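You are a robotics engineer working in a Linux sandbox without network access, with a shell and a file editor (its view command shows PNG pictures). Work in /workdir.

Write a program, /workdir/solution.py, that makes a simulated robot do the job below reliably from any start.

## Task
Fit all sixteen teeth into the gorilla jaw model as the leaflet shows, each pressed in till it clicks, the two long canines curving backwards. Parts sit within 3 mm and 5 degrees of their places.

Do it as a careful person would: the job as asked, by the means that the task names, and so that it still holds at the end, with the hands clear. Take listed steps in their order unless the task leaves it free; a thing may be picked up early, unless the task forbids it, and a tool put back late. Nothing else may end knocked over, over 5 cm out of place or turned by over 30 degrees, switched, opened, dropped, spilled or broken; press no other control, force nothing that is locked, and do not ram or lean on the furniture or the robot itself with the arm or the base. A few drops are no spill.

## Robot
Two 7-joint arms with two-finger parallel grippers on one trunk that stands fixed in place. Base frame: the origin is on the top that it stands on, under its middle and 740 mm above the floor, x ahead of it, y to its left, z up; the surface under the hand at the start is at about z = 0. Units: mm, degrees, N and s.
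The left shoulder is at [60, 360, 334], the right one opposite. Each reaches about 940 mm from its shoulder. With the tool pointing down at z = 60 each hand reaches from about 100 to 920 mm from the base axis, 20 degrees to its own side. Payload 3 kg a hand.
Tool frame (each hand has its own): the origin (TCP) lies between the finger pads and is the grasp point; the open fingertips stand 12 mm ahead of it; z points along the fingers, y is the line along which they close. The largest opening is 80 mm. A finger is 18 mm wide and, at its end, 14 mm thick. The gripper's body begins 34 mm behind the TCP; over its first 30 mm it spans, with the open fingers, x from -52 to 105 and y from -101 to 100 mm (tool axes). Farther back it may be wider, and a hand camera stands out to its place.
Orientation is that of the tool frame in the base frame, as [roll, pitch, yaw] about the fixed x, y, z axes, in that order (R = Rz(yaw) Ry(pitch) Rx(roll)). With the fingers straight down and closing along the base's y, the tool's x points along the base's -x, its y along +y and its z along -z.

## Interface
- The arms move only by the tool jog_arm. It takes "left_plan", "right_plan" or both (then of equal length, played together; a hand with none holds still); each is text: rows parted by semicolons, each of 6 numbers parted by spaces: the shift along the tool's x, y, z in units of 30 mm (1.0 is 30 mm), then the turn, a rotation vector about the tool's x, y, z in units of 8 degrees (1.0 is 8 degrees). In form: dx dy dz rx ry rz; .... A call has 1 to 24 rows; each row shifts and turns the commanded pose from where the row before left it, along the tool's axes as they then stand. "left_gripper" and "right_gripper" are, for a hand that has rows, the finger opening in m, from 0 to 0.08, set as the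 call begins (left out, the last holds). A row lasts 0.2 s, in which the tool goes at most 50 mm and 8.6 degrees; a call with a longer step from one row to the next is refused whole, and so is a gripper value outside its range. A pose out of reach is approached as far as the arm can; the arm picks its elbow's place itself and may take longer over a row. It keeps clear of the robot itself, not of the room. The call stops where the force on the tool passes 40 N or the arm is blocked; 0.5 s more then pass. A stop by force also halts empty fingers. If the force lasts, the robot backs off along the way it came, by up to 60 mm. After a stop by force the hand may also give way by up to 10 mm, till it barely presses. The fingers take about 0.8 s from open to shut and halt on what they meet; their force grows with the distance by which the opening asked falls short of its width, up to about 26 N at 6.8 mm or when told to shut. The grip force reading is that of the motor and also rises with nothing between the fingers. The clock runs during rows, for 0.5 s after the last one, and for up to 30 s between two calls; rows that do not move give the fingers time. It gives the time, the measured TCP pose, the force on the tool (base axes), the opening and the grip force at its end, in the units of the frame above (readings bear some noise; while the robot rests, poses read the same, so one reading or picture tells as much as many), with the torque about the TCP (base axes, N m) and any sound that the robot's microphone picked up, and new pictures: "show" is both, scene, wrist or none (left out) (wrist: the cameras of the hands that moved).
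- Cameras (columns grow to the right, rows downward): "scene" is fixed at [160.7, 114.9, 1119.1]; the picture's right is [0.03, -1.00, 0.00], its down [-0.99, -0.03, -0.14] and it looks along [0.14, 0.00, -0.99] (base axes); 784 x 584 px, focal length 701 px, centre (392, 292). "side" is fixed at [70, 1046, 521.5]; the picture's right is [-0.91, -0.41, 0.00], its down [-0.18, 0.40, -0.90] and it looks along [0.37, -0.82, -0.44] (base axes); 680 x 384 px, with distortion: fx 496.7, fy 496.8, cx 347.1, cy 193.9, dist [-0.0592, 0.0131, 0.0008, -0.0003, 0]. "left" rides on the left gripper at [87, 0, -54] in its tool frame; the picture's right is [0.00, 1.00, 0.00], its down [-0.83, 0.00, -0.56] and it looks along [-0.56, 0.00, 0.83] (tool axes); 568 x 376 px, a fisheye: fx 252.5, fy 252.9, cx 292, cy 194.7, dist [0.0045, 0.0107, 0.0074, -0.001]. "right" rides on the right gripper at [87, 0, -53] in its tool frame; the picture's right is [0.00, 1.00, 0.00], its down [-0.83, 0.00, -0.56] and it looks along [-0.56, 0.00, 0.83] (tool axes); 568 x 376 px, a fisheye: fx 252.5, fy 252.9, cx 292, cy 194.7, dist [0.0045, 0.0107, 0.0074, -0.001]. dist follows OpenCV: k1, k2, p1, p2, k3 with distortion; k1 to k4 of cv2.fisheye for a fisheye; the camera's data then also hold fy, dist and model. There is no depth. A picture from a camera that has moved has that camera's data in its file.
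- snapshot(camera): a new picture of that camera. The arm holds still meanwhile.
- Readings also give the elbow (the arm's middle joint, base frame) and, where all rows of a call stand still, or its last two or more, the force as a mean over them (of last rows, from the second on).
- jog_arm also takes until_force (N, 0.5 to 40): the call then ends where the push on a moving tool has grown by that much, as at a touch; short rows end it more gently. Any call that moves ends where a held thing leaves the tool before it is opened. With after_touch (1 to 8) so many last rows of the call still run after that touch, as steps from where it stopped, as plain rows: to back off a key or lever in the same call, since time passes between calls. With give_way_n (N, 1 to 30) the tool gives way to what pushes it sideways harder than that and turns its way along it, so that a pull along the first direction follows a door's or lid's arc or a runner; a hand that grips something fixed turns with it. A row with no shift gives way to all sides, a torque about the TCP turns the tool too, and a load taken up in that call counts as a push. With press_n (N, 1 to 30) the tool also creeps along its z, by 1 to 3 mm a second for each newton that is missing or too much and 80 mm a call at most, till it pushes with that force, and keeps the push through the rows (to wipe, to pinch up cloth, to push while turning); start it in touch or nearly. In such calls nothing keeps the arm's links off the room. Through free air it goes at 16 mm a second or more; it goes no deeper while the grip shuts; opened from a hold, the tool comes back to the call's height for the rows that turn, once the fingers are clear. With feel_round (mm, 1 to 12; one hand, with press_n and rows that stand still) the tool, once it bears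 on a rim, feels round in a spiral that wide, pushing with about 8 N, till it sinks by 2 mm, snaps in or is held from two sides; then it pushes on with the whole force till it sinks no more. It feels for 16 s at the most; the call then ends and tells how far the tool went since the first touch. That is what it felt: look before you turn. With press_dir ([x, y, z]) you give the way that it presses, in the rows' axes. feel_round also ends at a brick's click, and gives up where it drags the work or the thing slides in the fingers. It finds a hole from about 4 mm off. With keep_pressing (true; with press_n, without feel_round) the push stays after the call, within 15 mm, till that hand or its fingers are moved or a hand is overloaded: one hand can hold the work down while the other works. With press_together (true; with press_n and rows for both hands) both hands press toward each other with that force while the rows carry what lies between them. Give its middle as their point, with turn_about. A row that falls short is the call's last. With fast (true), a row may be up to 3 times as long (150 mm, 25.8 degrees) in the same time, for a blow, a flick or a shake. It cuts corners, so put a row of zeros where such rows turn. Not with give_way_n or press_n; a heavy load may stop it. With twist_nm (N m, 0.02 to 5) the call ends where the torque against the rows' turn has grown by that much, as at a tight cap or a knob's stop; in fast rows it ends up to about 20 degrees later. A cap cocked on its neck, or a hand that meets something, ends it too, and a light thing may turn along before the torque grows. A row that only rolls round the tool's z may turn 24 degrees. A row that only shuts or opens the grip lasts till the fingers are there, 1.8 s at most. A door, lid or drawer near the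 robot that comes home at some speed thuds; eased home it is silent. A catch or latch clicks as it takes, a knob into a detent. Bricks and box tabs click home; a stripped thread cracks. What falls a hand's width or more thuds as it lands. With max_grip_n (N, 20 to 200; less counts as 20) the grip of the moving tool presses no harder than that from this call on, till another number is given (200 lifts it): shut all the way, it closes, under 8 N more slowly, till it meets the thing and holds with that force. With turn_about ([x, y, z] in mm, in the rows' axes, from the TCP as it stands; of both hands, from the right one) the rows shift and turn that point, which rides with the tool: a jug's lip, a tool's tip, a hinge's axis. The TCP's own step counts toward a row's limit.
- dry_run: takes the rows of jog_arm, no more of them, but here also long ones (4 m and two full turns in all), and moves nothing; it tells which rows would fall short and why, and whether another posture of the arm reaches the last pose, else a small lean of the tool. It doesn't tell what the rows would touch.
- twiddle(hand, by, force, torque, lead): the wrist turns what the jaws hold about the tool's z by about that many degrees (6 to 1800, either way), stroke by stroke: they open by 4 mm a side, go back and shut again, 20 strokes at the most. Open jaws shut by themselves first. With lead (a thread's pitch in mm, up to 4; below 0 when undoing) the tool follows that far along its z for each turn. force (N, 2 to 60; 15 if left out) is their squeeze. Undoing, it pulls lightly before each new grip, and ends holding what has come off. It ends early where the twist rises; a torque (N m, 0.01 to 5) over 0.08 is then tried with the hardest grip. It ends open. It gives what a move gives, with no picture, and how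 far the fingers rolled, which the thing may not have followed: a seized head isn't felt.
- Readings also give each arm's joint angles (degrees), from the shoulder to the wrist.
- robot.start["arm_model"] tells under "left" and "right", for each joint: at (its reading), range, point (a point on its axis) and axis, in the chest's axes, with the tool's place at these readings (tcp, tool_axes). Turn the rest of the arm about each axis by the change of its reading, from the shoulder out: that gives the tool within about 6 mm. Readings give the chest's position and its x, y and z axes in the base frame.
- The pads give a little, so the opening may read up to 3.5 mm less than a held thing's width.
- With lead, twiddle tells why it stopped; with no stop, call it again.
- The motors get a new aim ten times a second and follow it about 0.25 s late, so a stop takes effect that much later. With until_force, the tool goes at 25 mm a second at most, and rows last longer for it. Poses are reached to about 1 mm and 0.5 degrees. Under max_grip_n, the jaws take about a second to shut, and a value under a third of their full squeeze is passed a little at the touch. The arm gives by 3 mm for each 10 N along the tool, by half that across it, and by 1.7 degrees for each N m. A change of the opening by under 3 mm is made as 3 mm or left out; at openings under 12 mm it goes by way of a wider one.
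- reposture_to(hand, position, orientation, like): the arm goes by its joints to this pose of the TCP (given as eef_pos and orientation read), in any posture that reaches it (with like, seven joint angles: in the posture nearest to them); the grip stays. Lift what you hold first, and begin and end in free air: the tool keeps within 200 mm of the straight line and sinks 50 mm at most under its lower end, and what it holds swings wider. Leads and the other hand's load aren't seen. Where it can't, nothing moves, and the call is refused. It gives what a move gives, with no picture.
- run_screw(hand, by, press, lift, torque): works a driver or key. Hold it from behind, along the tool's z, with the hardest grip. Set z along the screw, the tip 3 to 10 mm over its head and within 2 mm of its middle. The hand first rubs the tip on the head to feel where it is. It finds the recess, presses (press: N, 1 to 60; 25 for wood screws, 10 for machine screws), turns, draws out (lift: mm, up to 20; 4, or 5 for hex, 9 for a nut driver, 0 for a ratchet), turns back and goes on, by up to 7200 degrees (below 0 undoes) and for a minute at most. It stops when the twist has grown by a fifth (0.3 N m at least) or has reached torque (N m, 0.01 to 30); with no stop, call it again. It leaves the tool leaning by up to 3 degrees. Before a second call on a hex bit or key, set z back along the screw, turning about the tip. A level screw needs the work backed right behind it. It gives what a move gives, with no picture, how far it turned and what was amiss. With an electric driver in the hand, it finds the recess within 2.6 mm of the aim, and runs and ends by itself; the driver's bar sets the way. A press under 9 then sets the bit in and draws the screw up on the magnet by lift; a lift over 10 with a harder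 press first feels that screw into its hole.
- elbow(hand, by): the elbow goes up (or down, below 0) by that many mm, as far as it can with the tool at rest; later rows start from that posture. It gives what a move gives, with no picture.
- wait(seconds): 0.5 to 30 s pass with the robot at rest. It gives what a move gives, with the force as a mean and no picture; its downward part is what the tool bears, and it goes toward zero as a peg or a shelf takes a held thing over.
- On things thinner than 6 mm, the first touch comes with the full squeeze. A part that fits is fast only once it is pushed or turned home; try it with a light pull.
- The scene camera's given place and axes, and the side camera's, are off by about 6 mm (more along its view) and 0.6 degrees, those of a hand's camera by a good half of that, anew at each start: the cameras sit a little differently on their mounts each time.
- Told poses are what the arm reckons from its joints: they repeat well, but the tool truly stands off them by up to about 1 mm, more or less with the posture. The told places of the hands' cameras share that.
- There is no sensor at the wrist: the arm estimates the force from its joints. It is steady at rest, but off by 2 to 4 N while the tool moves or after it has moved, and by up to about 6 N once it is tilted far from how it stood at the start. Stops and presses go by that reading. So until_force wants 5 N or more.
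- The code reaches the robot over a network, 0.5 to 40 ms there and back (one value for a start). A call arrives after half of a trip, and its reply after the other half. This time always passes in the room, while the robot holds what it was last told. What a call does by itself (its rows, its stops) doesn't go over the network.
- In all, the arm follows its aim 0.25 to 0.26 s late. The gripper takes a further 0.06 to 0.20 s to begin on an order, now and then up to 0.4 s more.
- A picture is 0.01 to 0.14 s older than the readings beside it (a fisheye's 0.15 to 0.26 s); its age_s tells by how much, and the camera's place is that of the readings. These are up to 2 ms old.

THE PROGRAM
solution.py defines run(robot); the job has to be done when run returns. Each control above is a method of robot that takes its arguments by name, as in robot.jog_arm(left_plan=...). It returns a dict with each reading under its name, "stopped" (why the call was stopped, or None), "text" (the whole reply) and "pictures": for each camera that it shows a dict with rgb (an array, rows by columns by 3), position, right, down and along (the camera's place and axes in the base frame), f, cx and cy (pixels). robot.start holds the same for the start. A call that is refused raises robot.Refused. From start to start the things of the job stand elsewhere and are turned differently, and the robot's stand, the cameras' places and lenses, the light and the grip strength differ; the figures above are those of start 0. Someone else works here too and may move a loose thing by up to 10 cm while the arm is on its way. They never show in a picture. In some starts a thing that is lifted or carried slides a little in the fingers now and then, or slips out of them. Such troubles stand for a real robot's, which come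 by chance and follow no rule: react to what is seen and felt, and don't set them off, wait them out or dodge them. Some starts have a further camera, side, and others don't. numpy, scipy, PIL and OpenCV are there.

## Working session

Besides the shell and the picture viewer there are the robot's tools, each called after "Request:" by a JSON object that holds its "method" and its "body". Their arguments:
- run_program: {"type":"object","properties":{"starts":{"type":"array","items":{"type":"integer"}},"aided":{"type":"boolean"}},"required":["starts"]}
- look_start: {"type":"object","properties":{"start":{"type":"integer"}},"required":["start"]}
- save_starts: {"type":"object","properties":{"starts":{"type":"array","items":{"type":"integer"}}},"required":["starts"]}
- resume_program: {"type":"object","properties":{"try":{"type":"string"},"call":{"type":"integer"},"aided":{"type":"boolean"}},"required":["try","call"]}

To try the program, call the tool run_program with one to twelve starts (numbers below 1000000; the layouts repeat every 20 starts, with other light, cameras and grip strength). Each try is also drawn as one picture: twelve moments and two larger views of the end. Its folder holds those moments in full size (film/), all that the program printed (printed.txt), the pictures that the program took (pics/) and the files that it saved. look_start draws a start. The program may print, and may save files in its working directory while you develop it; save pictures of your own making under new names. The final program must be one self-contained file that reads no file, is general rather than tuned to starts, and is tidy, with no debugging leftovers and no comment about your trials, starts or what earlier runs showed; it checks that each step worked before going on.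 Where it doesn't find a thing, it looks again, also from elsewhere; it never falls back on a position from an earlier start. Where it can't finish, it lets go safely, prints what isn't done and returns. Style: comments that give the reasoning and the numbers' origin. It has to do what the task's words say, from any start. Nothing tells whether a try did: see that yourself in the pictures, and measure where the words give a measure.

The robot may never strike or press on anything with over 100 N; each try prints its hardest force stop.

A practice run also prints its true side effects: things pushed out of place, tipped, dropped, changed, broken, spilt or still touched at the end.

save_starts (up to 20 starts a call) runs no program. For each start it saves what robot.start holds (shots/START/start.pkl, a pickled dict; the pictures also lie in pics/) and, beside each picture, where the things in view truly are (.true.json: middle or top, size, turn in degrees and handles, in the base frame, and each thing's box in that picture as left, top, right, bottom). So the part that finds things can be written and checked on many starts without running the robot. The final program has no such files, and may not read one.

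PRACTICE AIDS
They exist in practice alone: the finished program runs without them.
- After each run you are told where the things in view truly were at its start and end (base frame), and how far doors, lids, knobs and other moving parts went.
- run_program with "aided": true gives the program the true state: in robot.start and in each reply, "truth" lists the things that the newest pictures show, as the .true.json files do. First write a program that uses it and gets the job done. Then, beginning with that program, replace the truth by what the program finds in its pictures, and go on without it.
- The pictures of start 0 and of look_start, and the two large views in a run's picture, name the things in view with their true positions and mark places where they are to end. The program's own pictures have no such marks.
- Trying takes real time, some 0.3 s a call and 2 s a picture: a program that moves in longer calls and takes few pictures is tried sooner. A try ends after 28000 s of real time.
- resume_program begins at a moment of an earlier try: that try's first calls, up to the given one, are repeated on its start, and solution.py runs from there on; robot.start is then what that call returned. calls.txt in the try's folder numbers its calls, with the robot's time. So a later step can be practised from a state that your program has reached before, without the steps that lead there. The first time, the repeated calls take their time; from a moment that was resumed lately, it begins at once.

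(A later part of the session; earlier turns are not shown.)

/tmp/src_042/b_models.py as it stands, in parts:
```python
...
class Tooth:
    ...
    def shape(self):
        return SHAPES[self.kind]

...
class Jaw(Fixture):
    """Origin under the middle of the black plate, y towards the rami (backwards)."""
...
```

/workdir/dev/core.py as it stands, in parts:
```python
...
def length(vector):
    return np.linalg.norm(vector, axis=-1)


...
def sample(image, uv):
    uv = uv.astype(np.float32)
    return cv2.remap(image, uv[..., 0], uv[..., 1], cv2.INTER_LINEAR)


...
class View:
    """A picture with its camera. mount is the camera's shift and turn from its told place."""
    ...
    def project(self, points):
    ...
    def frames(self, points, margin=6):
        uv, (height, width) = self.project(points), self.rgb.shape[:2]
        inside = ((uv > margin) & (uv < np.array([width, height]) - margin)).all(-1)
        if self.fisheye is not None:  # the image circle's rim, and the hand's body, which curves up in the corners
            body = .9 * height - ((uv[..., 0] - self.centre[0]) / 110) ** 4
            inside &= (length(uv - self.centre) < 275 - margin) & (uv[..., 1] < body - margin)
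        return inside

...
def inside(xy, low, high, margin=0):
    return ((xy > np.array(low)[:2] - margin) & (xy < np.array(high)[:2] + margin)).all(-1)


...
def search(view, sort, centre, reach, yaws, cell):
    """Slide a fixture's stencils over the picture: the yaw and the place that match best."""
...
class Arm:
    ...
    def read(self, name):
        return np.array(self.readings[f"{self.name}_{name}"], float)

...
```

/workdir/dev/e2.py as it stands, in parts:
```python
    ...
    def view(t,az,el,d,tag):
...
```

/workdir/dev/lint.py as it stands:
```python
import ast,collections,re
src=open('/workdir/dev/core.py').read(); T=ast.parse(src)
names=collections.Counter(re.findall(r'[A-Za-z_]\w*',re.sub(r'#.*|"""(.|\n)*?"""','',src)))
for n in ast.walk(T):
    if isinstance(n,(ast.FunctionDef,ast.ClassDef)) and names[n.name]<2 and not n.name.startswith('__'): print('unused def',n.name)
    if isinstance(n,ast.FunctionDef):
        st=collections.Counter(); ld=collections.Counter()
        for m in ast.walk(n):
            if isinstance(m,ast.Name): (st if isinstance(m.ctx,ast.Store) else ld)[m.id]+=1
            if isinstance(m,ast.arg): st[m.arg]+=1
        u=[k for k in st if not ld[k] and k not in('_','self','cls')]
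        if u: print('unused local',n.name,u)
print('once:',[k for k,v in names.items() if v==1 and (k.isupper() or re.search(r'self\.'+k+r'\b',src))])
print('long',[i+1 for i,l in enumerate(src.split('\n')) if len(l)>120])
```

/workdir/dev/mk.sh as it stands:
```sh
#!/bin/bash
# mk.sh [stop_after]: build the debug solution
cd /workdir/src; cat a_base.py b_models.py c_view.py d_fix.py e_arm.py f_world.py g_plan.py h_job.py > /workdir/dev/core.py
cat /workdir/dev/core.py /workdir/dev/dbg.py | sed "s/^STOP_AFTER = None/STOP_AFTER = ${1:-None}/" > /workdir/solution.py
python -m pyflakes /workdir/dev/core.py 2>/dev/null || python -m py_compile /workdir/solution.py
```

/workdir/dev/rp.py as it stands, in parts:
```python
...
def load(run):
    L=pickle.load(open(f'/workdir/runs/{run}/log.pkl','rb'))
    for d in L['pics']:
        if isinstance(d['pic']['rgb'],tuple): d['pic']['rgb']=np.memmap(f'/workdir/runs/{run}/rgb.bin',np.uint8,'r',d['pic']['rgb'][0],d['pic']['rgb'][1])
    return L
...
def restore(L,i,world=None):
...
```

View /workdir/v/o.png

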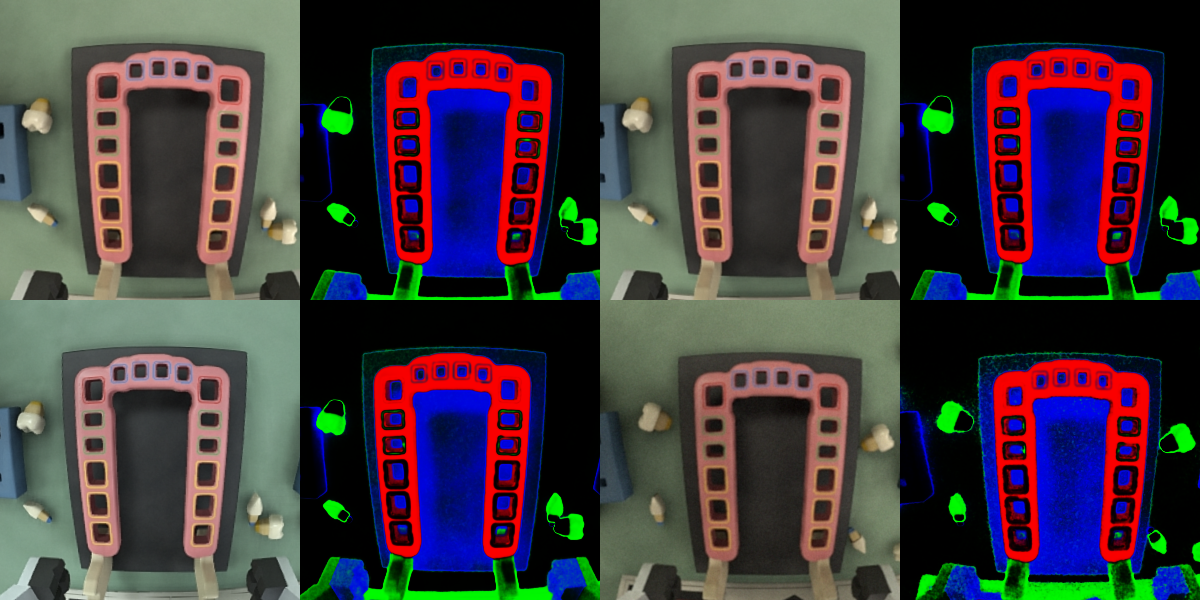

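```bash
cd /workdir; sed -n '/^class Jaw/,/^class Rack/p' src/b_models.py | head -24; cat > dev/t53.py <<'E'
"""Margin of the jaw search: score at the true place against the best one over 9 mm away."""
exec(open('/workdir/dev/rp.py').read().split("if __name__")[0])
import glob,os
def solid(blocks, rim): return lambda xy: (2*np.any([inside(xy,*b) for b in blocks],0)-1.*np.any([inside(xy,*b,rim) for b in blocks],0))
def apart(xy,places): return abs(xy[...,None,:]-places).max(-1).min(-1)
gums,plate=solid(Jaw.BLOCKS[1:4],12),solid(Jaw.BLOCKS[:1],15); S=np.array([(h.x,h.y) for h in Jaw.SOCKETS])
G=lambda xy: gums(xy)*(apart(xy,S)>10); PL=lambda xy: .5*plate(xy)*~inside(xy,(-70,-115),(70,130))
V={'now':[(Jaw.TOP,['gum','ivory'],G),(Jaw.PLATE,['dark'],PL)],
   'gum+dark':[(Jaw.TOP,['gum'],G),(Jaw.PLATE,['dark'],PL)],
   'gi+dg':[(Jaw.TOP,['gum','ivory'],G),(Jaw.PLATE,['dark','grey'],PL)],
   'gum+dg':[(Jaw.TOP,['gum'],G),(Jaw.PLATE,['dark','grey'],PL)],
   'gum':[(Jaw.TOP,['gum'],G)]}
def margin(view,st,true,yaw,reach,cell,yaws):
    size=int((length(Jaw.HALF)+15)/cell); near=np.dstack(np.meshgrid(*[np.arange(-size,size+1)*cell]*2)); n=int(reach/cell)
    far=np.dstack(np.meshgrid(*[np.arange(-size-n,size+n+1)*cell+c for c in true[:2]])); lay=[]
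    for h,names,w in st:
        pts=np.dstack([far,np.full(far.shape[:2],h)]); lay.append((np.float32((2*sample(sum(view.shows[k] for k in names),view.project(pts))-1)*view.frames(pts)),np.float32(w(near))))
    d=length(far[size:-size,size:-size]-true[:2]); good=bad=-1e9
    for dy in yaws:
        M=cv2.getRotationMatrix2D((size,size),-float(yaw+dy),1); sc=sum(cv2.matchTemplate(a,cv2.warpAffine(b,M,b.shape),cv2.TM_CCORR) for a,b in lay)
        tol=12 if cell<3 else 28
        if abs(dy)<10: good=max(good,sc[d<tol].max()); bad=max(bad,sc[d>=tol+8].max())
        else: bad=max(bad,sc.max())
    return (good-bad)*cell**2/100
out={k:{n:[] for n in V} for k in ('hand','scene','late')}
for f in sorted(glob.glob('runs/03[678]*/log.pkl')+glob.glob('runs/04*/log.pkl')):
    run=f[5:-8]
    if not os.path.exists(f[:-7]+'rgb.bin'): continue
    L=load(run); P=L['pics']; yaw,p=L['world']['jaw'][:2]
    r=next(i for i,d in enumerate(P) if d['cam']=='right'); late=[i for i,d in enumerate(P) if 'inspect' in d['where']][-1:]
    for key,idx,args in (('hand',(1,r),(48,1.5,(-2,0,2))),('scene',(0,),(150,4,(-3,0,3,90,177,180,183,270))),('late',late,(130,2,(-20,0,20)))):
        for i in idx:
            v=View(P[0]['pic']) if i==0 else restore(L,i)[2]
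            for n in V: out[key][n].append(margin(v,V[n],p,yaw,*args))
for k in out:
    for n in V: print(k,n,len(out[k][n]),np.percentile(out[k][n],[0,3,10,50,100]))
E
python dev/t53.py
```

```text
class Jaw(Fixture):
    """Origin under the middle of the black plate, y towards the rami (backwards)."""
    HALF, PLATE, TOP, SEAT = np.array([95, 130]), 10., 49.5, 51.6
    PLAY = 0.
    BLOCKS = np.array([[[-95, -130, 0], [95, 130, PLATE]],
                       [[-66, -101, 22], [-34, 76, TOP]], [[34, -101, 22], [66, 76, TOP]],  # gums
                       [[-42, -113, 22], [42, -84, TOP]],
                       [[-65, 72, PLATE], [-46, 127, 94]], [[46, 72, PLATE], [65, 127, 94]]])  # rami
    # Back to front, and the incisors from one end: then one side of each socket is still free.
    SOCKETS = ([Hole("molar", x, y) for y in (52, 21.5, -9.1) for x in (-50, 50)]
               + [Hole("premolar", x, y) for y in (-35.6, -58.1) for x in (-50, 50)]
               + [Hole("incisor", x, y) for x, y in ((-27, -97.2), (-9, -99.2), (9, -99.2), (27, -97.2))]
               + [Hole("canine", x, -84.1) for x in (-50, 50)])


hand now 98 [-3.1  8.8 19.1 30.2 46.7]
hand gum+dark 98 [-3.6 11.2 21.  33.  47.8]
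hand gi+dg 98 [10.1 24.1 29.4 55.4 71.1]
hand gum+dg 98 [11.9 24.4 29.7 58.9 72.5]
hand gum 98 [ 3.9 11.5 18.8 30.8 37.2]
scene now 49 [11.7 18.5 19.8 27.9 34.4]
scene gum+dark 49 [13.6 18.4 19.5 24.5 31.6]
scene gi+dg 49 [ 9.9 12.  12.7 31.9 39.4]
scene gum+dg 49 [ 6.8 11.6 12.3 28.4 35.7]
scene gum 49 [ 9.7 11.8 13.7 16.8 24. ]
late now 49 [ 7.1 13.3 15.9 28.1 36.1]
late gum+dark 49 [-19.9 -18.5 -14.5  -6.   10. ]
late gi+dg 49 [29.2 29.7 31.6 42.5 46. ]
late gum+dg 49 [11.2 11.3 12.  14.  16.3]
late gum 49 [-11.1 -10.1  -8.9  -6.   -1.8]
```

```bash
cd /workdir; cat > /tmp/q.py <<'E'
s=open('/workdir/dev/t53.py').read(); exec(s[:s.index("out={k:")])
V={k:V[k] for k in ('now','gi+dg')}; V['mix']=[V['now'][0],(Jaw.PLATE,['dark'],lambda xy:.3*PL(xy)),(Jaw.PLATE,['dark','grey'],lambda xy:.7*PL(xy))]
out={n:[] for n in V}; names=[]
for f in sorted(glob.glob('runs/0[234]*/log.pkl')):
    run=f[5:-8]
    try:
        L=load(run); P=L['pics']; yaw,p=L['world']['jaw'][:2]; v=View(P[0]['pic'])
    except Exception: continue
    names.append(run)
    for n in V: out[n].append(margin(v,V[n],p,yaw,430,4,(-3,0,3,*range(30,331,15),177,183)))
for n in V: print(n,len(out[n]),np.percentile(out[n],[0,3,10,50,100]),[names[i] for i in np.argsort(out[n])[:3]])
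E
python /tmp/q.py
```

```text
now 101 [-49.2  11.7  19.1  27.7  35.9] ['031_start46', '034_start64', '032_start56']
gi+dg 101 [-69.2   9.6  12.5  31.4  39.4] ['031_start46', '030_start25', '032_start56']
mix 101 [-63.2  12.7  15.5  30.4  38.7] ['031_start46', '030_start25', '032_start56']
```

```bash
cd /workdir; grep "^survey" runs/031_start46/log.txt | cut -c1-60; python - <<'E'
import pickle,sys
print(pickle.load(open('/workdir/runs/031_start46/log.pkl','rb'))['world']['jaw'][:2])
sys.path.insert(0,'/workdir/dev'); from ed import sub
sub('d_fix','''                (Jaw.PLATE, ["dark"], lambda xy: .5 * plate(xy) * ~inside(xy, (-70, -115), (70, 130)))]''',
'''                # Where the light falls on it, the black plate looks grey.
                (Jaw.PLATE, ["dark", "grey"], lambda xy: .5 * plate(xy) * ~inside(xy, (-70, -115), (70, 130)))]''')
sub('h_job','''        """Up, and over to the place above a stop. The other arm waits aside."""''','''        """Up, and over to the place above a stop; with a tooth, low if possible. The other arm waits aside."""''')
E
bash dev/mk.sh; python dev/lint.py; cat > /tmp/q.py <<'E'
exec(open('/workdir/dev/rp.py').read().split("if __name__")[0])
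import glob
E1=[];E2=[]
for f in sorted(glob.glob('runs/0[234]*/log.pkl')):
    run=f[5:-8]
    try:
        L=load(run); P=L['pics']; r=next(i for i,d in enumerate(P) if d['cam']=='right'); yaw,p=P[r]['world']['jaw'][:2]; v=View(P[0]['pic'])
    except Exception: continue
    y,q=search(v,Jaw,(400,0),(280,450),range(0,360,3),4); E1.append((length(q-p),abs((y-yaw+180)%360-180)))
    y2,q2=search(restore(L,1)[2],Jaw,q,(36,36),y+np.arange(-4,5),1.5); E2.append((length(q2-p),abs((y2-yaw+180)%360-180)))
print(len(E1),'scene mm, deg',np.percentile(E1,[50,90,100],axis=0).T,'hand',np.percentile(E2,[50,90,100],axis=0).T)
E
python /tmp/q.py
```

```text
survey: jaw [423.5  89.7   0.3] 269.83183250099466 mounts [a
(np.float64(268.5690537754066), array([325.81968414,  93.53619841,   0.47029844]))
once: ['INTER_LINEAR', 'MORPH_OPEN', 'DIST_L2', 'TM_CCORR']
long []
101 scene mm, deg [[ 9.9 15.7 30.7]
 [ 0.7  1.8  2. ]] hand [[3.  5.4 7.7]
 [0.2 0.7 1. ]]
```

```bash
cd /workdir; cat > /tmp/q.py <<'E'
import glob,pickle,numpy as np
np.set_printoptions(precision=0,suppress=True)
n=0
for f in sorted(glob.glob('runs/0[234]*/log.pkl')):
    try: L=pickle.load(open(f,'rb')); P=[d for d in L['pics'] if not {'survey','survey_side'}&set(d['where']) and d['world']]
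    except Exception: continue
    if not P: continue
    n+=1; pos=lambda w:np.array([w['jaw'][1],*[r[1] for r in w['racks']]]); W=[d['world'] for d in P]+[L['world']]
    for k,(a,b) in enumerate(zip(W,W[1:])):
        d=np.linalg.norm(pos(a)-pos(b),axis=1)
        if d.max()>12: print(f[5:-8],['jaw','rackL','rackR'][d.argmax()],'%.0f mm'%d.max(),'call',P[k]['n'],'fitted',len(a['fitted']),P[k]['where'][-4:])
print(n,'runs')
E
python /tmp/q.py; grep -n "SETBACK\|^== \|False" runs/031_start46/log.txt | head -14 | cut -c1-170
```

```text
030_start24 rackR 29 mm call 675 fitted 12 ['g', 'look_at', 'hover', 'look']
031_start46 jaw 98 mm call 69 fitted 0 ['g', 'look_at', 'hover', 'look']
101 runs
36:== drag canine mid=[491.7 -30.5  11.9] tilt=97 head=30 floor=0.0 trust=0.88 fail=1 t=88 cpu=21 MB=304
40:  refresh Jaw False [0. 0. 0.] 0.00
46:  refresh Jaw False [0. 0. 0.] 0.00
47:!! SETBACK advance a rack or the jaw has been moved
49:== shift canine mid=[491.7 -30.5  11.9] tilt=97 head=30 floor=0.0 trust=0.88 fail=2 t=110 cpu=27 MB=304
54:== stand_up molar mid=[317.5 312.2  13.5] tilt=65 head=-141 floor=0.0 trust=0.85 fail=1 t=146 cpu=35 MB=304
65:== fit molar mid=[ 435.9 -193.8   34. ] tilt=0 head=0 floor=0.0 trust=0.50 fail=2 t=183 cpu=39 MB=304
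83:== stand_up molar mid=[ 532.1 -149.2   13.3] tilt=66 head=-123 floor=0.0 trust=1.28 fail=1 t=224 cpu=44 MB=304
88:  refresh Rack False [0. 0. 0.] 0.00
97:!! SETBACK advance the left arm didn't get to its aim
99:!! SETBACK let_go the left arm finds no clear way
101:!! SETBACK let_go the left arm finds no clear way
103:!! SETBACK let_go the left arm finds no clear way
105:!! SETBACK let_go the left arm finds no clear way
```

```bash
cd /workdir; bash dev/mk.sh; cp dev/core.py solution.py; cp dev/core.py dev/final_045.py; rm -rf /tmp/src_045; cp -r src /tmp/src_045; python dev/lint.py; grep -nE "open\(|pickle|truth|DEBUG|\bstart [0-9]|trial" solution.py; python -c "import solution; print('imports ok')"; wc -l solution.py
```

```text
once: ['INTER_LINEAR', 'MORPH_OPEN', 'DIST_L2', 'TM_CCORR']
long []
imports ok
2140 solution.py
```

Request:
{"method": "run_program", "body": {"starts": [46,240,241,242,243,244,245,246]}}

```text
start 46: the program ran to its end; ended at 1947 s after 1200 calls; force stops 0; side effects: none; picture: runs/045_start46/film.png
truly, at the start (base frame, mm): gorilla jaw model middle [423.0, 90.0, 47.0], turned -90.0 degrees; molar tooth middle [322.0, 315.0, 11.0], turned 43.0 degrees; incisor tooth middle [377.0, -47.0, 7.0], turned -26.0 degrees; canine tooth middle [267.0, 525.0, 11.0], turned 93.0 degrees; premolar tooth middle [388.0, 218.0, 10.0], turned -44.0 degrees; molar tooth middle [304.0, 404.0, 12.0], turned -139.0 degrees; incisor tooth middle [495.0, 299.0, 9.0], turned 34.0 degrees; molar tooth middle [418.0, 500.0, 12.0], turned 44.0 degrees; premolar tooth middle [290.0, 229.0, 10.0], turned 119.0 degrees; molar tooth middle [481.0, -198.0, 12.0], turned 155.0 degrees; premolar tooth middle [472.0, -285.0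, 10.0], turned -121.0 degrees; incisor tooth middle [529.0, -51.0, 7.0], turned 1.0 degrees; molar tooth middle [535.0, -144.0, 11.0], turned 58.0 degrees; premolar tooth middle [527.0, -220.0, 10.0], turned -4.0 degrees; canine tooth middle [495.0, -27.0, 11.0], turned 59.0 degrees; molar tooth middle [322.0, -158.0, 11.0], turned 83.0 degrees
truly, at the end (base frame, mm): gorilla jaw model middle [423.0, 90.0, 47.0], turned -90.0 degrees; molar tooth middle [475.0, 40.0, 52.0], turned 89.0 degrees; incisor tooth middle [324.0, 99.0, 55.0], turned -90.0 degrees; canine tooth middle [340.0, 139.0, 63.0], turned -90.0 degrees; premolar tooth middle [365.0, 140.0, 53.0], turned -90.0 degrees; molar tooth middle [445.0, 140.0, 52.0], turned 90.0 degrees; incisor tooth middle [324.0, 81.0, 55.0], turned -90.0 degrees; molar tooth middle [414.0, 40.0, 52.0], turned 90.0 degrees; premolar tooth middle [388.0, 140.0, 53.0], turned -90.0 degrees; molar tooth middle [445.0, 40.0, 52.0], turned 90.0 degrees; premolar tooth middle [365.0, 40.0, 53.0], turned -91.0 degrees; incisor tooth middle [326.0, 117.0, 55.0], turned 90.0 degrees; molar tooth middle [475.0, 140.0, 52.0], turned 90.0 degrees; premolar tooth middle [388.0, 40.0, 53.0], turned -91.0 degrees; canine tooth middle [339.0, 41.0, 63.0], turned -91.0 degrees; molar tooth middle [414.0, 140.0, 52.0], turned 89.0 degrees
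Beginning anew: from close by, there is no room to take the incisor.
All sixteen teeth have clicked home.

start 240: the program ran to its end; ended at 1877 s after 1197 calls; force stops 0; side effects: none; picture: runs/045_start240/film.png
truly, at the start (base frame, mm): gorilla jaw model middle [263.0, 138.0, 47.0], turned 99.0 degrees; molar tooth middle [323.0, 343.0, 11.0], turned 59.0 degrees; incisor tooth middle [472.0, 367.0, 7.0], turned 156.0 degrees; canine tooth middle [468.0, 590.0, 11.0], turned 41.0 degrees; premolar tooth middle [476.0, 393.0, 10.0], turned 3.0 degrees; molar tooth middle [302.0, 430.0, 12.0], turned 6.0 degrees; incisor tooth middle [530.0, 376.0, 9.0], turned 90.0 degrees; molar tooth middle [339.0, 498.0, 12.0], turned -173.0 degrees; premolar tooth middle [511.0, 264.0, 10.0], turned 136.0 degrees; molar tooth middle [335.0, -188.0, 11.0], turned -134.0 degrees; premolar tooth middle [277.0, -150.0, 10.0], turned 123.0 degrees; incisor tooth middle [319.0, -27.0, 7.0], turned 150.0 degrees; molar tooth middle [524.0, -125.0, 11.0], turned -16.0 degrees; premolar tooth middle [515.0, -202.0, 10.0], turned -57.0 degrees; canine tooth middle [455.0, 91.0, 11.0], turned 175.0 degrees; molar tooth middle [533.0, 44.0, 11.0], turned 162.0 degrees
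truly, at the end (base frame, mm): gorilla jaw model middle [262.0, 138.0, 47.0], turned 99.0 degrees; molar tooth middle [249.0, 86.0, 52.0], turned 99.0 degrees; incisor tooth middle [359.0, 163.0, 55.0], turned -82.0 degrees; canine tooth middle [353.0, 103.0, 63.0], turned 99.0 degrees; premolar tooth middle [312.0, 197.0, 53.0], turned -83.0 degrees; molar tooth middle [219.0, 81.0, 52.0], turned 99.0 degrees; incisor tooth middle [362.0, 127.0, 55.0], turned -81.0 degrees; molar tooth middle [203.0, 180.0, 52.0], turned 99.0 degrees; premolar tooth middle [305.0, 95.0, 53.0], turned -81.0 degrees; molar tooth middle [279.0, 90.0, 52.0], turned 100.0 degrees; premolar tooth middle [328.0, 98.0, 53.0], turned -81.0 degrees; incisor tooth middle [361.0, 145.0, 55.0], turned 100.0 degrees; molar tooth middle [263.0, 189.0, 52.0], turned 99.0 degrees; premolar tooth middle [290.0, 193.0, 53.0], turned -83.0 degrees; canine tooth middle [337.0, 200.0, 63.0], turned 100.0 degrees; molar tooth middle [233.0, 184.0, 52.0], turned 99.0 degrees
Beginning anew: from close by, there is no room to take the incisor.
All sixteen teeth have clicked home.

start 241: the program ran to its end; ended at 1509 s after 1037 calls; force stops 0; side effects: none; picture: runs/045_start241/film.png
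truly, at the start (base frame, mm): gorilla jaw model middle [294.0, -56.0, 47.0], turned -103.0 degrees; molar tooth middle [308.0, 107.0, 12.0], turned -118.0 degrees; incisor tooth middle [471.0, -181.0, 9.0], turned 32.0 degrees; canine tooth middle [509.0, -9.0, 11.0], turned 118.0 degrees; premolar tooth middle [418.0, 337.0, 10.0], turned -105.0 degrees; molar tooth middle [484.0, 168.0, 12.0], turned -45.0 degrees; incisor tooth middle [325.0, 352.0, 9.0], turned -7.0 degrees; molar tooth middle [298.0, 314.0, 12.0], turned 100.0 degrees; premolar tooth middle [486.0, 39.0, 10.0], turned 160.0 degrees; molar tooth middle [442.0, -448.0, 11.0], turned 61.0 degrees; premolar tooth middle [479.0, -307.0, 10.0], turned -89.0 degrees; incisor tooth middle [533.0, -300.0, 7.0], turned 4.0 degrees; molar tooth middle [298.0, -257.0, 11.0], turned 64.0 degrees; premolar tooth middle [331.0, -378.0, 10.0], turned -80.0 degrees; canine tooth middle [558.0, -464.0, 11.0], turned -142.0 degrees; molar tooth middle [342.0, -451.0, 11.0], turned -161.0 degrees
truly, at the end (base frame, mm): gorilla jaw model middle [294.0, -56.0, 47.0], turned -103.0 degrees; molar tooth middle [273.0, -103.0, 52.0], turned 77.0 degrees; incisor tooth middle [193.0, -60.0, 55.0], turned -103.0 degrees; canine tooth middle [223.0, 11.0, 63.0], turned -104.0 degrees; premolar tooth middle [248.0, -97.0, 53.0], turned -103.0 degrees; molar tooth middle [303.0, -110.0, 52.0], turned 77.0 degrees; incisor tooth middle [200.0, -25.0, 55.0], turned -103.0 degrees; molar tooth middle [356.0, -20.0, 52.0], turned 76.0 degrees; premolar tooth middle [271.0, 1.0, 53.0], turned -104.0 degrees; molar tooth middle [333.0, -117.0, 52.0], turned 77.0 degrees; premolar tooth middle [249.0, 6.0, 53.0], turned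 77.0 degrees; incisor tooth middle [196.0, -42.0, 55.0], turned 77.0 degrees; molar tooth middle [296.0, -6.0, 52.0], turned -104.0 degrees; premolar tooth middle [226.0, -92.0, 53.0], turned -104.0 degrees; canine tooth middle [201.0, -85.0, 63.0], turned -104.0 degrees; molar tooth middle [326.0, -13.0, 52.0], turned -103.0 degrees
All sixteen teeth have clicked home.

start 242: the program ran to its end; ended at 1616 s after 1084 calls; force stops 0; side effects: none; picture: runs/045_start242/film.png
truly, at the start (base frame, mm): gorilla jaw model middle [423.0, -10.0, 47.0], turned -90.0 degrees; molar tooth middle [474.0, 247.0, 11.0], turned 92.0 degrees; incisor tooth middle [321.0, 139.0, 9.0], turned -105.0 degrees; canine tooth middle [482.0, 437.0, 11.0], turned 171.0 degrees; premolar tooth middle [295.0, 266.0, 10.0], turned 76.0 degrees; molar tooth middle [494.0, 308.0, 12.0], turned -122.0 degrees; incisor tooth middle [467.0, 180.0, 7.0], turned 129.0 degrees; molar tooth middle [440.0, 136.0, 13.0], turned 109.0 degrees; premolar tooth middle [290.0, 127.0, 10.0], turned 64.0 degrees; molar tooth middle [291.0, -272.0, 11.0], turned -5.0 degrees; premolar tooth middle [310.0, -178.0, 10.0], turned -121.0 degrees; incisor tooth middle [329.0, -363.0, 7.0], turned 17.0 degrees; molar tooth middle [520.0, -305.0, 11.0], turned 98.0 degrees; premolar tooth middle [436.0, -405.0, 10.0], turned 162.0 degrees; canine tooth middle [532.0, -197.0, 11.0], turned -111.0 degrees; molar tooth middle [497.0, -269.0, 11.0], turned -101.0 degrees
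truly, at the end (base frame, mm): gorilla jaw model middle [423.0, -10.0, 47.0], turned -90.0 degrees; molar tooth middle [414.0, 40.0, 52.0], turned 90.0 degrees; incisor tooth middle [326.0, 16.0, 55.0], turned -90.0 degrees; canine tooth middle [339.0, 39.0, 63.0], turned -90.0 degrees; premolar tooth middle [387.0, 40.0, 53.0], turned -90.0 degrees; molar tooth middle [444.0, 40.0, 52.0], turned -91.0 degrees; incisor tooth middle [326.0, -37.0, 55.0], turned 90.0 degrees; molar tooth middle [414.0, -60.0, 52.0], turned 90.0 degrees; premolar tooth middle [365.0, 40.0, 53.0], turned -90.0 degrees; molar tooth middle [445.0, -60.0, 52.0], turned 90.0 degrees; premolar tooth middle [365.0, -60.0, 53.0], turned -90.0 degrees; incisor tooth middle [324.0, -1.0, 55.0], turned 90.0 degrees; molar tooth middle [475.0, 40.0, 52.0], turned -90.0 degrees; premolar tooth middle [388.0, -60.0, 53.0], turned -89.0 degrees; canine tooth middle [339.0, -59.0, 63.0], turned -91.0 degrees; molar tooth middle [475.0, -60.0, 52.0], turned -90.0 degrees
Beginning anew: from close by, there is no room to take the incisor.
All sixteen teeth have clicked home.

start 243: the program ran to its end; ended at 1840 s after 1177 calls; force stops 0; side effects: none; picture: runs/045_start243/film.png
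truly, at the start (base frame, mm): gorilla jaw model middle [379.0, 145.0, 47.0], turned -82.0 degrees; molar tooth middle [310.0, 297.0, 11.0], turned -34.0 degrees; incisor tooth middle [457.0, 534.0, 7.0], turned -95.0 degrees; canine tooth middle [343.0, 437.0, 11.0], turned 120.0 degrees; premolar tooth middle [482.0, 348.0, 10.0], turned -171.0 degrees; molar tooth middle [518.0, 402.0, 12.0], turned 10.0 degrees; incisor tooth middle [323.0, 383.0, 7.0], turned -75.0 degrees; molar tooth middle [486.0, 428.0, 12.0], turned -88.0 degrees; premolar tooth middle [435.0, 520.0, 10.0], turned 30.0 degrees; molar tooth middle [381.0, -253.0, 11.0], turned -152.0 degrees; premolar tooth middle [528.0, 0.0, 10.0], turned 74.0 degrees; incisor tooth middle [478.0, -198.0, 7.0], turned 106.0 degrees; molar tooth middle [477.0, -32.0, 11.0], turned -171.0 degrees; premolar tooth middle [328.0, -274.0, 10.0], turned 96.0 degrees; canine tooth middle [304.0, -166.0, 11.0], turned -50.0 degrees; molar tooth middle [490.0, -96.0, 11.0], turned -82.0 degrees
truly, at the end (base frame, mm): gorilla jaw model middle [380.0, 145.0, 47.0], turned -82.0 degrees; molar tooth middle [408.0, 99.0, 52.0], turned -81.0 degrees; incisor tooth middle [288.0, 105.0, 55.0], turned -82.0 degrees; canine tooth middle [290.0, 182.0, 63.0], turned -80.0 degrees; premolar tooth middle [329.0, 88.0, 53.0], turned -82.0 degrees; molar tooth middle [424.0, 202.0, 52.0], turned -81.0 degrees; incisor tooth middle [280.0, 158.0, 55.0], turned -83.0 degrees; molar tooth middle [378.0, 95.0, 52.0], turned -82.0 degrees; premolar tooth middle [315.0, 186.0, 53.0], turned -81.0 degrees; molar tooth middle [394.0, 198.0, 52.0], turned -83.0 degrees; premolar tooth middle [337.0, 190.0, 53.0], turned -81.0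 degrees; incisor tooth middle [281.0, 140.0, 55.0], turned 99.0 degrees; molar tooth middle [438.0, 103.0, 52.0], turned 98.0 degrees; premolar tooth middle [352.0, 91.0, 53.0], turned 97.0 degrees; canine tooth middle [304.0, 85.0, 63.0], turned -82.0 degrees; molar tooth middle [363.0, 194.0, 52.0], turned -82.0 degrees
Beginning anew: from close by, there is no room to take the incisor.
All sixteen teeth have clicked home.

start 244: the program ran to its end; ended at 1755 s after 1164 calls; force stops 0; side effects: none; picture: runs/045_start244/film.png
truly, at the start (base frame, mm): gorilla jaw model middle [359.0, 65.0, 47.0], turned 100.0 degrees; molar tooth middle [519.0, 313.0, 11.0], turned -60.0 degrees; incisor tooth middle [360.0, 239.0, 7.0], turned 144.0 degrees; canine tooth middle [358.0, 500.0, 11.0], turned -115.0 degrees; premolar tooth middle [420.0, 216.0, 10.0], turned 171.0 degrees; molar tooth middle [302.0, 455.0, 11.0], turned -170.0 degrees; incisor tooth middle [457.0, 361.0, 9.0], turned 39.0 degrees; molar tooth middle [301.0, 324.0, 12.0], turned -48.0 degrees; premolar tooth middle [524.0, 252.0, 10.0], turned 83.0 degrees; molar tooth middle [492.0, -320.0, 11.0], turned -7.0 degrees; premolar tooth middle [326.0, -275.0, 10.0], turned -105.0 degrees; incisor tooth middle [460.0, -193.0, 7.0], turned 88.0 degrees; molar tooth middle [299.0, -97.0, 11.0], turned 84.0 degrees; premolar tooth middle [479.0, -112.0, 10.0], turned 27.0 degrees; canine tooth middle [234.0, -194.0, 11.0], turned 130.0 degrees; molar tooth middle [231.0, -136.0, 11.0], turned 114.0 degrees
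truly, at the end (base frame, mm): gorilla jaw model middle [358.0, 65.0, 47.0], turned 99.0 degrees; molar tooth middle [376.0, 17.0, 52.0], turned -80.0 degrees; incisor tooth middle [457.0, 72.0, 55.0], turned -80.0 degrees; canine tooth middle [433.0, 127.0, 63.0], turned 99.0 degrees; premolar tooth middle [385.0, 120.0, 53.0], turned -81.0 degrees; molar tooth middle [329.0, 111.0, 52.0], turned 100.0 degrees; incisor tooth middle [455.0, 90.0, 55.0], turned -80.0 degrees; molar tooth middle [359.0, 116.0, 52.0], turned 99.0 degrees; premolar tooth middle [402.0, 21.0, 53.0], turned -80.0 degrees; molar tooth middle [315.0, 7.0, 52.0], turned -80.0 degrees; premolar tooth middle [424.0, 25.0, 53.0], turned 101.0 degrees; incisor tooth middle [450.0, 107.0, 55.0], turned 100.0 degrees; molar tooth middle [346.0, 12.0, 52.0], turned -81.0 degrees; premolar tooth middle [408.0, 124.0, 53.0], turned 98.0 degrees; canine tooth middle [449.0, 30.0, 63.0], turned 99.0 degrees; molar tooth middle [299.0, 106.0, 52.0], turned 98.0 degrees
Beginning anew: the tooth slipped out.
Beginning anew: the tooth slipped out.
All sixteen teeth have clicked home.

start 245: the program ran to its end; ended at 1618 s after 1072 calls; force stops 0; side effects: none; picture: runs/045_start245/film.png
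truly, at the start (base frame, mm): gorilla jaw model middle [432.0, 121.0, 47.0], turned 94.0 degrees; molar tooth middle [374.0, 328.0, 28.0], turned -6.0 degrees; incisor tooth middle [330.0, 374.0, 7.0], turned 39.0 degrees; canine tooth middle [462.0, 269.0, 11.0], turned 127.0 degrees; premolar tooth middle [365.0, 265.0, 10.0], turned 127.0 degrees; molar tooth middle [519.0, 432.0, 12.0], turned -3.0 degrees; incisor tooth middle [329.0, 529.0, 9.0], turned -57.0 degrees; molar tooth middle [294.0, 323.0, 12.0], turned -163.0 degrees; premolar tooth middle [406.0, 518.0, 10.0], turned -146.0 degrees; molar tooth middle [338.0, -263.0, 11.0], turned 154.0 degrees; premolar tooth middle [337.0, -17.0, 10.0], turned -87.0 degrees; incisor tooth middle [284.0, -100.0, 7.0], turned 134.0 degrees; molar tooth middle [333.0, -206.0, 11.0], turned -93.0 degrees; premolar tooth middle [515.0, -245.0, 10.0], turned 155.0 degrees; canine tooth middle [434.0, -87.0, 39.0], turned 0.0 degrees; molar tooth middle [514.0, -150.0, 11.0], turned -106.0 degrees
truly, at the end (base frame, mm): gorilla jaw model middle [432.0, 120.0, 47.0], turned 94.0 degrees; molar tooth middle [383.0, 67.0, 52.0], turned 95.0 degrees; incisor tooth middle [530.0, 136.0, 55.0], turned -86.0 degrees; canine tooth middle [512.0, 175.0, 63.0], turned 94.0 degrees; premolar tooth middle [493.0, 75.0, 53.0], turned 94.0 degrees; molar tooth middle [414.0, 69.0, 52.0], turned -86.0 degrees; incisor tooth middle [527.0, 154.0, 55.0], turned -87.0 degrees; molar tooth middle [444.0, 71.0, 52.0], turned -86.0 degrees; premolar tooth middle [486.0, 174.0, 53.0], turned 92.0 degrees; molar tooth middle [377.0, 167.0, 52.0], turned 94.0 degrees; premolar tooth middle [464.0, 173.0, 53.0], turned 93.0 degrees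; incisor tooth middle [530.0, 100.0, 55.0], turned 95.0 degrees; molar tooth middle [407.0, 169.0, 52.0], turned 94.0 degrees; premolar tooth middle [471.0, 73.0, 53.0], turned 94.0 degrees; canine tooth middle [519.0, 77.0, 63.0], turned 94.0 degrees; molar tooth middle [437.0, 171.0, 52.0], turned 94.0 degrees
All sixteen teeth have clicked home.

start 246: the program ran to its end; ended at 1683 s after 1103 calls; force stops 1, the hardest at 77 N; side effects: none; picture: runs/045_start246/film.png
truly, at the start (base frame, mm): gorilla jaw model middle [423.0, 90.0, 47.0], turned -90.0 degrees; molar tooth middle [322.0, 315.0, 11.0], turned 43.0 degrees; incisor tooth middle [377.0, -47.0, 7.0], turned -26.0 degrees; canine tooth middle [267.0, 525.0, 11.0], turned 93.0 degrees; premolar tooth middle [388.0, 218.0, 10.0], turned -44.0 degrees; molar tooth middle [304.0, 404.0, 12.0], turned -139.0 degrees; incisor tooth middle [495.0, 299.0, 9.0], turned 34.0 degrees; molar tooth middle [418.0, 500.0, 12.0], turned 44.0 degrees; premolar tooth middle [290.0, 229.0, 10.0], turned 119.0 degrees; molar tooth middle [481.0, -198.0, 12.0], turned 155.0 degrees; premolar tooth middle [472.0, -285.0, 10.0], turned -121.0 degrees; incisor tooth middle [529.0, -51.0, 7.0], turned 1.0 degrees; molar tooth middle [535.0, -144.0, 11.0], turned 58.0 degrees; premolar tooth middle [527.0, -220.0, 10.0], turned -4.0 degrees; canine tooth middle [495.0, -27.0, 11.0], turned 59.0 degrees; molar tooth middle [322.0, -158.0, 11.0], turned 83.0 degrees
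truly, at the end (base frame, mm): gorilla jaw model middle [423.0, 90.0, 47.0], turned -90.0 degrees; molar tooth middle [475.0, 40.0, 52.0], turned 90.0 degrees; incisor tooth middle [326.0, 117.0, 55.0], turned -90.0 degrees; canine tooth middle [339.0, 41.0, 63.0], turned -92.0 degrees; premolar tooth middle [365.0, 140.0, 53.0], turned -91.0 degrees; molar tooth middle [444.0, 140.0, 52.0], turned 90.0 degrees; incisor tooth middle [324.0, 81.0, 55.0], turned -89.0 degrees; molar tooth middle [414.0, 40.0, 52.0], turned 90.0 degrees; premolar tooth middle [387.0, 140.0, 53.0], turned -90.0 degrees; molar tooth middle [444.0, 40.0, 52.0], turned 90.0 degrees; premolar tooth middle [365.0, 40.0, 53.0], turned -91.0 degrees; incisor tooth middle [324.0, 99.0, 55.0], turned 91.0 degrees; molar tooth middle [475.0, 140.0, 52.0], turned 90.0 degrees; premolar tooth middle [387.0, 40.0, 53.0], turned -90.0 degrees; canine tooth middle [339.0, 139.0, 63.0], turned -91.0 degrees; molar tooth middle [414.0, 140.0, 52.0], turned 90.0 degrees
Beginning anew: the hand met something on its way down to the canine.
Beginning anew: from close by, there is no room to take the incisor.
Beginning anew: from close by, there is no room to take the incisor.
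All sixteen teeth have clicked home.
```

```bash
cd /workdir; d=runs/045_start246; cat $d/printed.txt; awk '{print $4}' $d/calls.txt | sort | uniq -c; grep -v "jog_arm$\|reposture_to$\|snapshot$" $d/calls.txt | head; sed -n 58,110p $d/calls.txt | awk '{printf "%s:%s:%s ", $1,$2,substr($4,1,1)}'; echo; ls $d/pics | grep png | sed -n 16,34p | tr '\n' ' '; cat dev/t46.py; grep -h "met something" -B3 runs/0[34]*/log.txt | grep "stop=" | cut -c1-190 | tail -12
```

```text
Beginning anew: the hand met something on its way down to the canine.
Beginning anew: from close by, there is no room to take the incisor.
Beginning anew: from close by, there is no room to take the incisor.
All sixteen teeth have clicked home.
    579 jog_arm
    424 reposture_to
    100 snapshot
58:80.4:r 59:82.8:r 60:84.4:r 61:86.5:j 62:86.5:s 63:97.8:r 64:99.5:j 65:99.5:s 66:103.2:j 67:103.9:j 68:106.4:j 69:111.1:j 70:111.9:j 71:113.1:j 72:115.3:r 73:117.6:r 74:119.5:r 75:121.3:r 76:122.6:j 77:122.6:s 78:130.2:r 79:131.9:j 80:131.9:s 81:135.7:j 82:136.4:j 83:139.1:j 84:147.7:j 85:148.4:r 86:150.2:j 87:150.2:s 88:154.0:j 89:154.7:j 90:157.2:j 91:158.9:j 92:160.2:j 93:161.2:r 94:162.2:r 95:163.1:r 96:164.1:r 97:165.0:r 98:166.0:r 99:166.7:j 100:169.2:j 101:170.9:j 102:176.5:j 103:177.4:r 104:180.1:r 105:182.7:r 106:183.6:r 107:185.6:j 108:185.6:s 109:188.6:j 110:189.3:j 
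051_right.png 055_right.png 058_right.png 062_right.png 065_right.png 069_right.png 076_left.png 080_left.png 095_right.png 099_right.png 1010_left.png 1023_left.png 1030_left.png 1043_left.png 1056_right.png 1061_right.png 1075_right.png 1082_right.png 108_right.png import json,glob,sys
exec(open('/workdir/dev/rp.py').read().split("if __name__")[0])
from PIL import Image
run,x,y,z,lo,n=sys.argv[1],*map(float,sys.argv[2:5]),int(sys.argv[5]),int(sys.argv[6])
P=np.array([x,y,z]); out=[]
for f in glob.glob(f'runs/{run}/pics/*.png'):
    k=int(f.split('/')[-1].split('_')[0])
    if k<lo or 'scene' in f or 'side' in f: continue
    d=json.load(open(f[:-4]+'.json')); d['rgb']=np.array(Image.open(f).convert('RGB'))
    v=View.__new__(View); v.rgb=d['rgb'].astype(np.float32); v.told_p=np.array(d['position'],float); v.told_R=Rotation.from_matrix(np.c_[d['right'],d['down'],d['along']]).as_matrix()
    v.focal=np.array([d['f'],d.get('fy',d['f'])]); v.centre=np.array([d['cx'],d['cy']]); v.fisheye=np.r_[d['dist'][::-1],1]; v.remount(np.zeros(6))
    if v.frames(P,10): out.append((v.sight(P),k,v))
out.sort(key=lambda o:-o[0]); ims=[]
for s,k,v in out[:n]:
    u=v.project(P); r=max(70*s,55); M=np.array([[160/r,0,160-u[0]*160/r],[0,160/r,160-u[1]*160/r]])
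    im=np.clip(cv2.warpAffine(v.rgb,M,(320,320),flags=cv2.INTER_CUBIC),0,255); cv2.putText(im,f'{k} {s:.2f} {v.p.round()}',(3,14),0,.4,(255,255,0),1); ims.append(im)
geo.save(sys.argv[7],geo.tile(ims,4))
   [538] jog_arm left p=[459.3 535.4  37.6] F=[1.5 0.5 2.3] gap=50.7 heard=None stop=stopped in row 2 (left hand): the force on the tool changed by as much as was asked; the commanded pose n
   [83] jog_arm right p=[460.3 -38.   24. ] F=[ 0.2 -1.9  0.4] gap=36.8 heard=None stop=stopped in row 2 (right hand): the force on the tool changed by as much as was asked; the commanded po
   [231] jog_arm right p=[ 490.5 -201.    30. ] F=[ 2.4 -0.6  1.4] gap=40.0 heard=None stop=stopped in row 2 (right hand): the force on the tool changed by as much as was asked; the commande
   [734] jog_arm left p=[467.  179.2  34.2] F=[1.  0.9 0.2] gap=51.0 heard=None stop=stopped in row 2 (left hand): the force on the tool changed by as much as was asked; the commanded pose n
   [549] jog_arm left p=[460.6 534.8  37.8] F=[ 0.7 -0.3  0.1] gap=50.7 heard=None stop=stopped in row 2 (left hand): the force on the tool changed by as much as was asked; the commanded pos
   [498] jog_arm left p=[426.8 213.3  36.6] F=[0.6 0.3 1.9] gap=34.6 heard=None stop=stopped in row 2 (left hand): the force on the tool changed by as much as was asked; the commanded pose n
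   [620] jog_arm left p=[460.4 534.6  37.6] F=[ 1.6 -3.   1.1] gap=50.7 heard=None stop=stopped in row 2 (left hand): the force on the tool changed by as much as was asked; the commanded pos
```

```bash
cd /workdir && cmp solution.py dev/final_045.py && wc -l solution.py && ls runs | tail -12 && cat runs/045_start246/printed.txt | tail -40
```

```text
2140 solution.py
044_start229
044_start231
044_start232
044_start233
045_start240
045_start241
045_start242
045_start243
045_start244
045_start245
045_start246
045_start46
Beginning anew: the hand met something on its way down to the canine.
Beginning anew: from close by, there is no room to take the incisor.
Beginning anew: from close by, there is no room to take the incisor.
All sixteen teeth have clicked home.
```

```bash
cd /workdir && sed -n 55,85p runs/045_start246/calls.txt | cut -c1-400; cat dev/t46.py
```

```text
55 74.0 s reposture_to
56 75.4 s jog_arm
57 75.4 s snapshot
58 80.4 s reposture_to
59 82.8 s reposture_to
60 84.4 s reposture_to
61 86.5 s jog_arm
62 86.5 s snapshot
63 97.8 s reposture_to
64 99.5 s jog_arm
65 99.5 s snapshot
66 103.2 s jog_arm
67 103.9 s jog_arm
68 106.4 s jog_arm
69 111.1 s jog_arm
70 111.9 s jog_arm
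71 113.1 s jog_arm
72 115.3 s reposture_to
73 117.6 s reposture_to
74 119.5 s reposture_to
75 121.3 s reposture_to
76 122.6 s jog_arm
77 122.6 s snapshot
78 130.2 s reposture_to
79 131.9 s jog_arm
80 131.9 s snapshot
81 135.7 s jog_arm
82 136.4 s jog_arm
83 139.1 s jog_arm
84 147.7 s jog_arm
85 148.4 s reposture_to
import json,glob,sys
exec(open('/workdir/dev/rp.py').read().split("if __name__")[0])
from PIL import Image
run,x,y,z,lo,n=sys.argv[1],*map(float,sys.argv[2:5]),int(sys.argv[5]),int(sys.argv[6])
P=np.array([x,y,z]); out=[]
for f in glob.glob(f'runs/{run}/pics/*.png'):
    k=int(f.split('/')[-1].split('_')[0])
    if k<lo or 'scene' in f or 'side' in f: continue
    d=json.load(open(f[:-4]+'.json')); d['rgb']=np.array(Image.open(f).convert('RGB'))
    v=View.__new__(View); v.rgb=d['rgb'].astype(np.float32); v.told_p=np.array(d['position'],float); v.told_R=Rotation.from_matrix(np.c_[d['right'],d['down'],d['along']]).as_matrix()
    v.focal=np.array([d['f'],d.get('fy',d['f'])]); v.centre=np.array([d['cx'],d['cy']]); v.fisheye=np.r_[d['dist'][::-1],1]; v.remount(np.zeros(6))
    if v.frames(P,10): out.append((v.sight(P),k,v))
out.sort(key=lambda o:-o[0]); ims=[]
for s,k,v in out[:n]:
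    u=v.project(P); r=max(70*s,55); M=np.array([[160/r,0,160-u[0]*160/r],[0,160/r,160-u[1]*160/r]])
    im=np.clip(cv2.warpAffine(v.rgb,M,(320,320),flags=cv2.INTER_CUBIC),0,255); cv2.putText(im,f'{k} {s:.2f} {v.p.round()}',(3,14),0,.4,(255,255,0),1); ims.append(im)
geo.save(sys.argv[7],geo.tile(ims,4))
```

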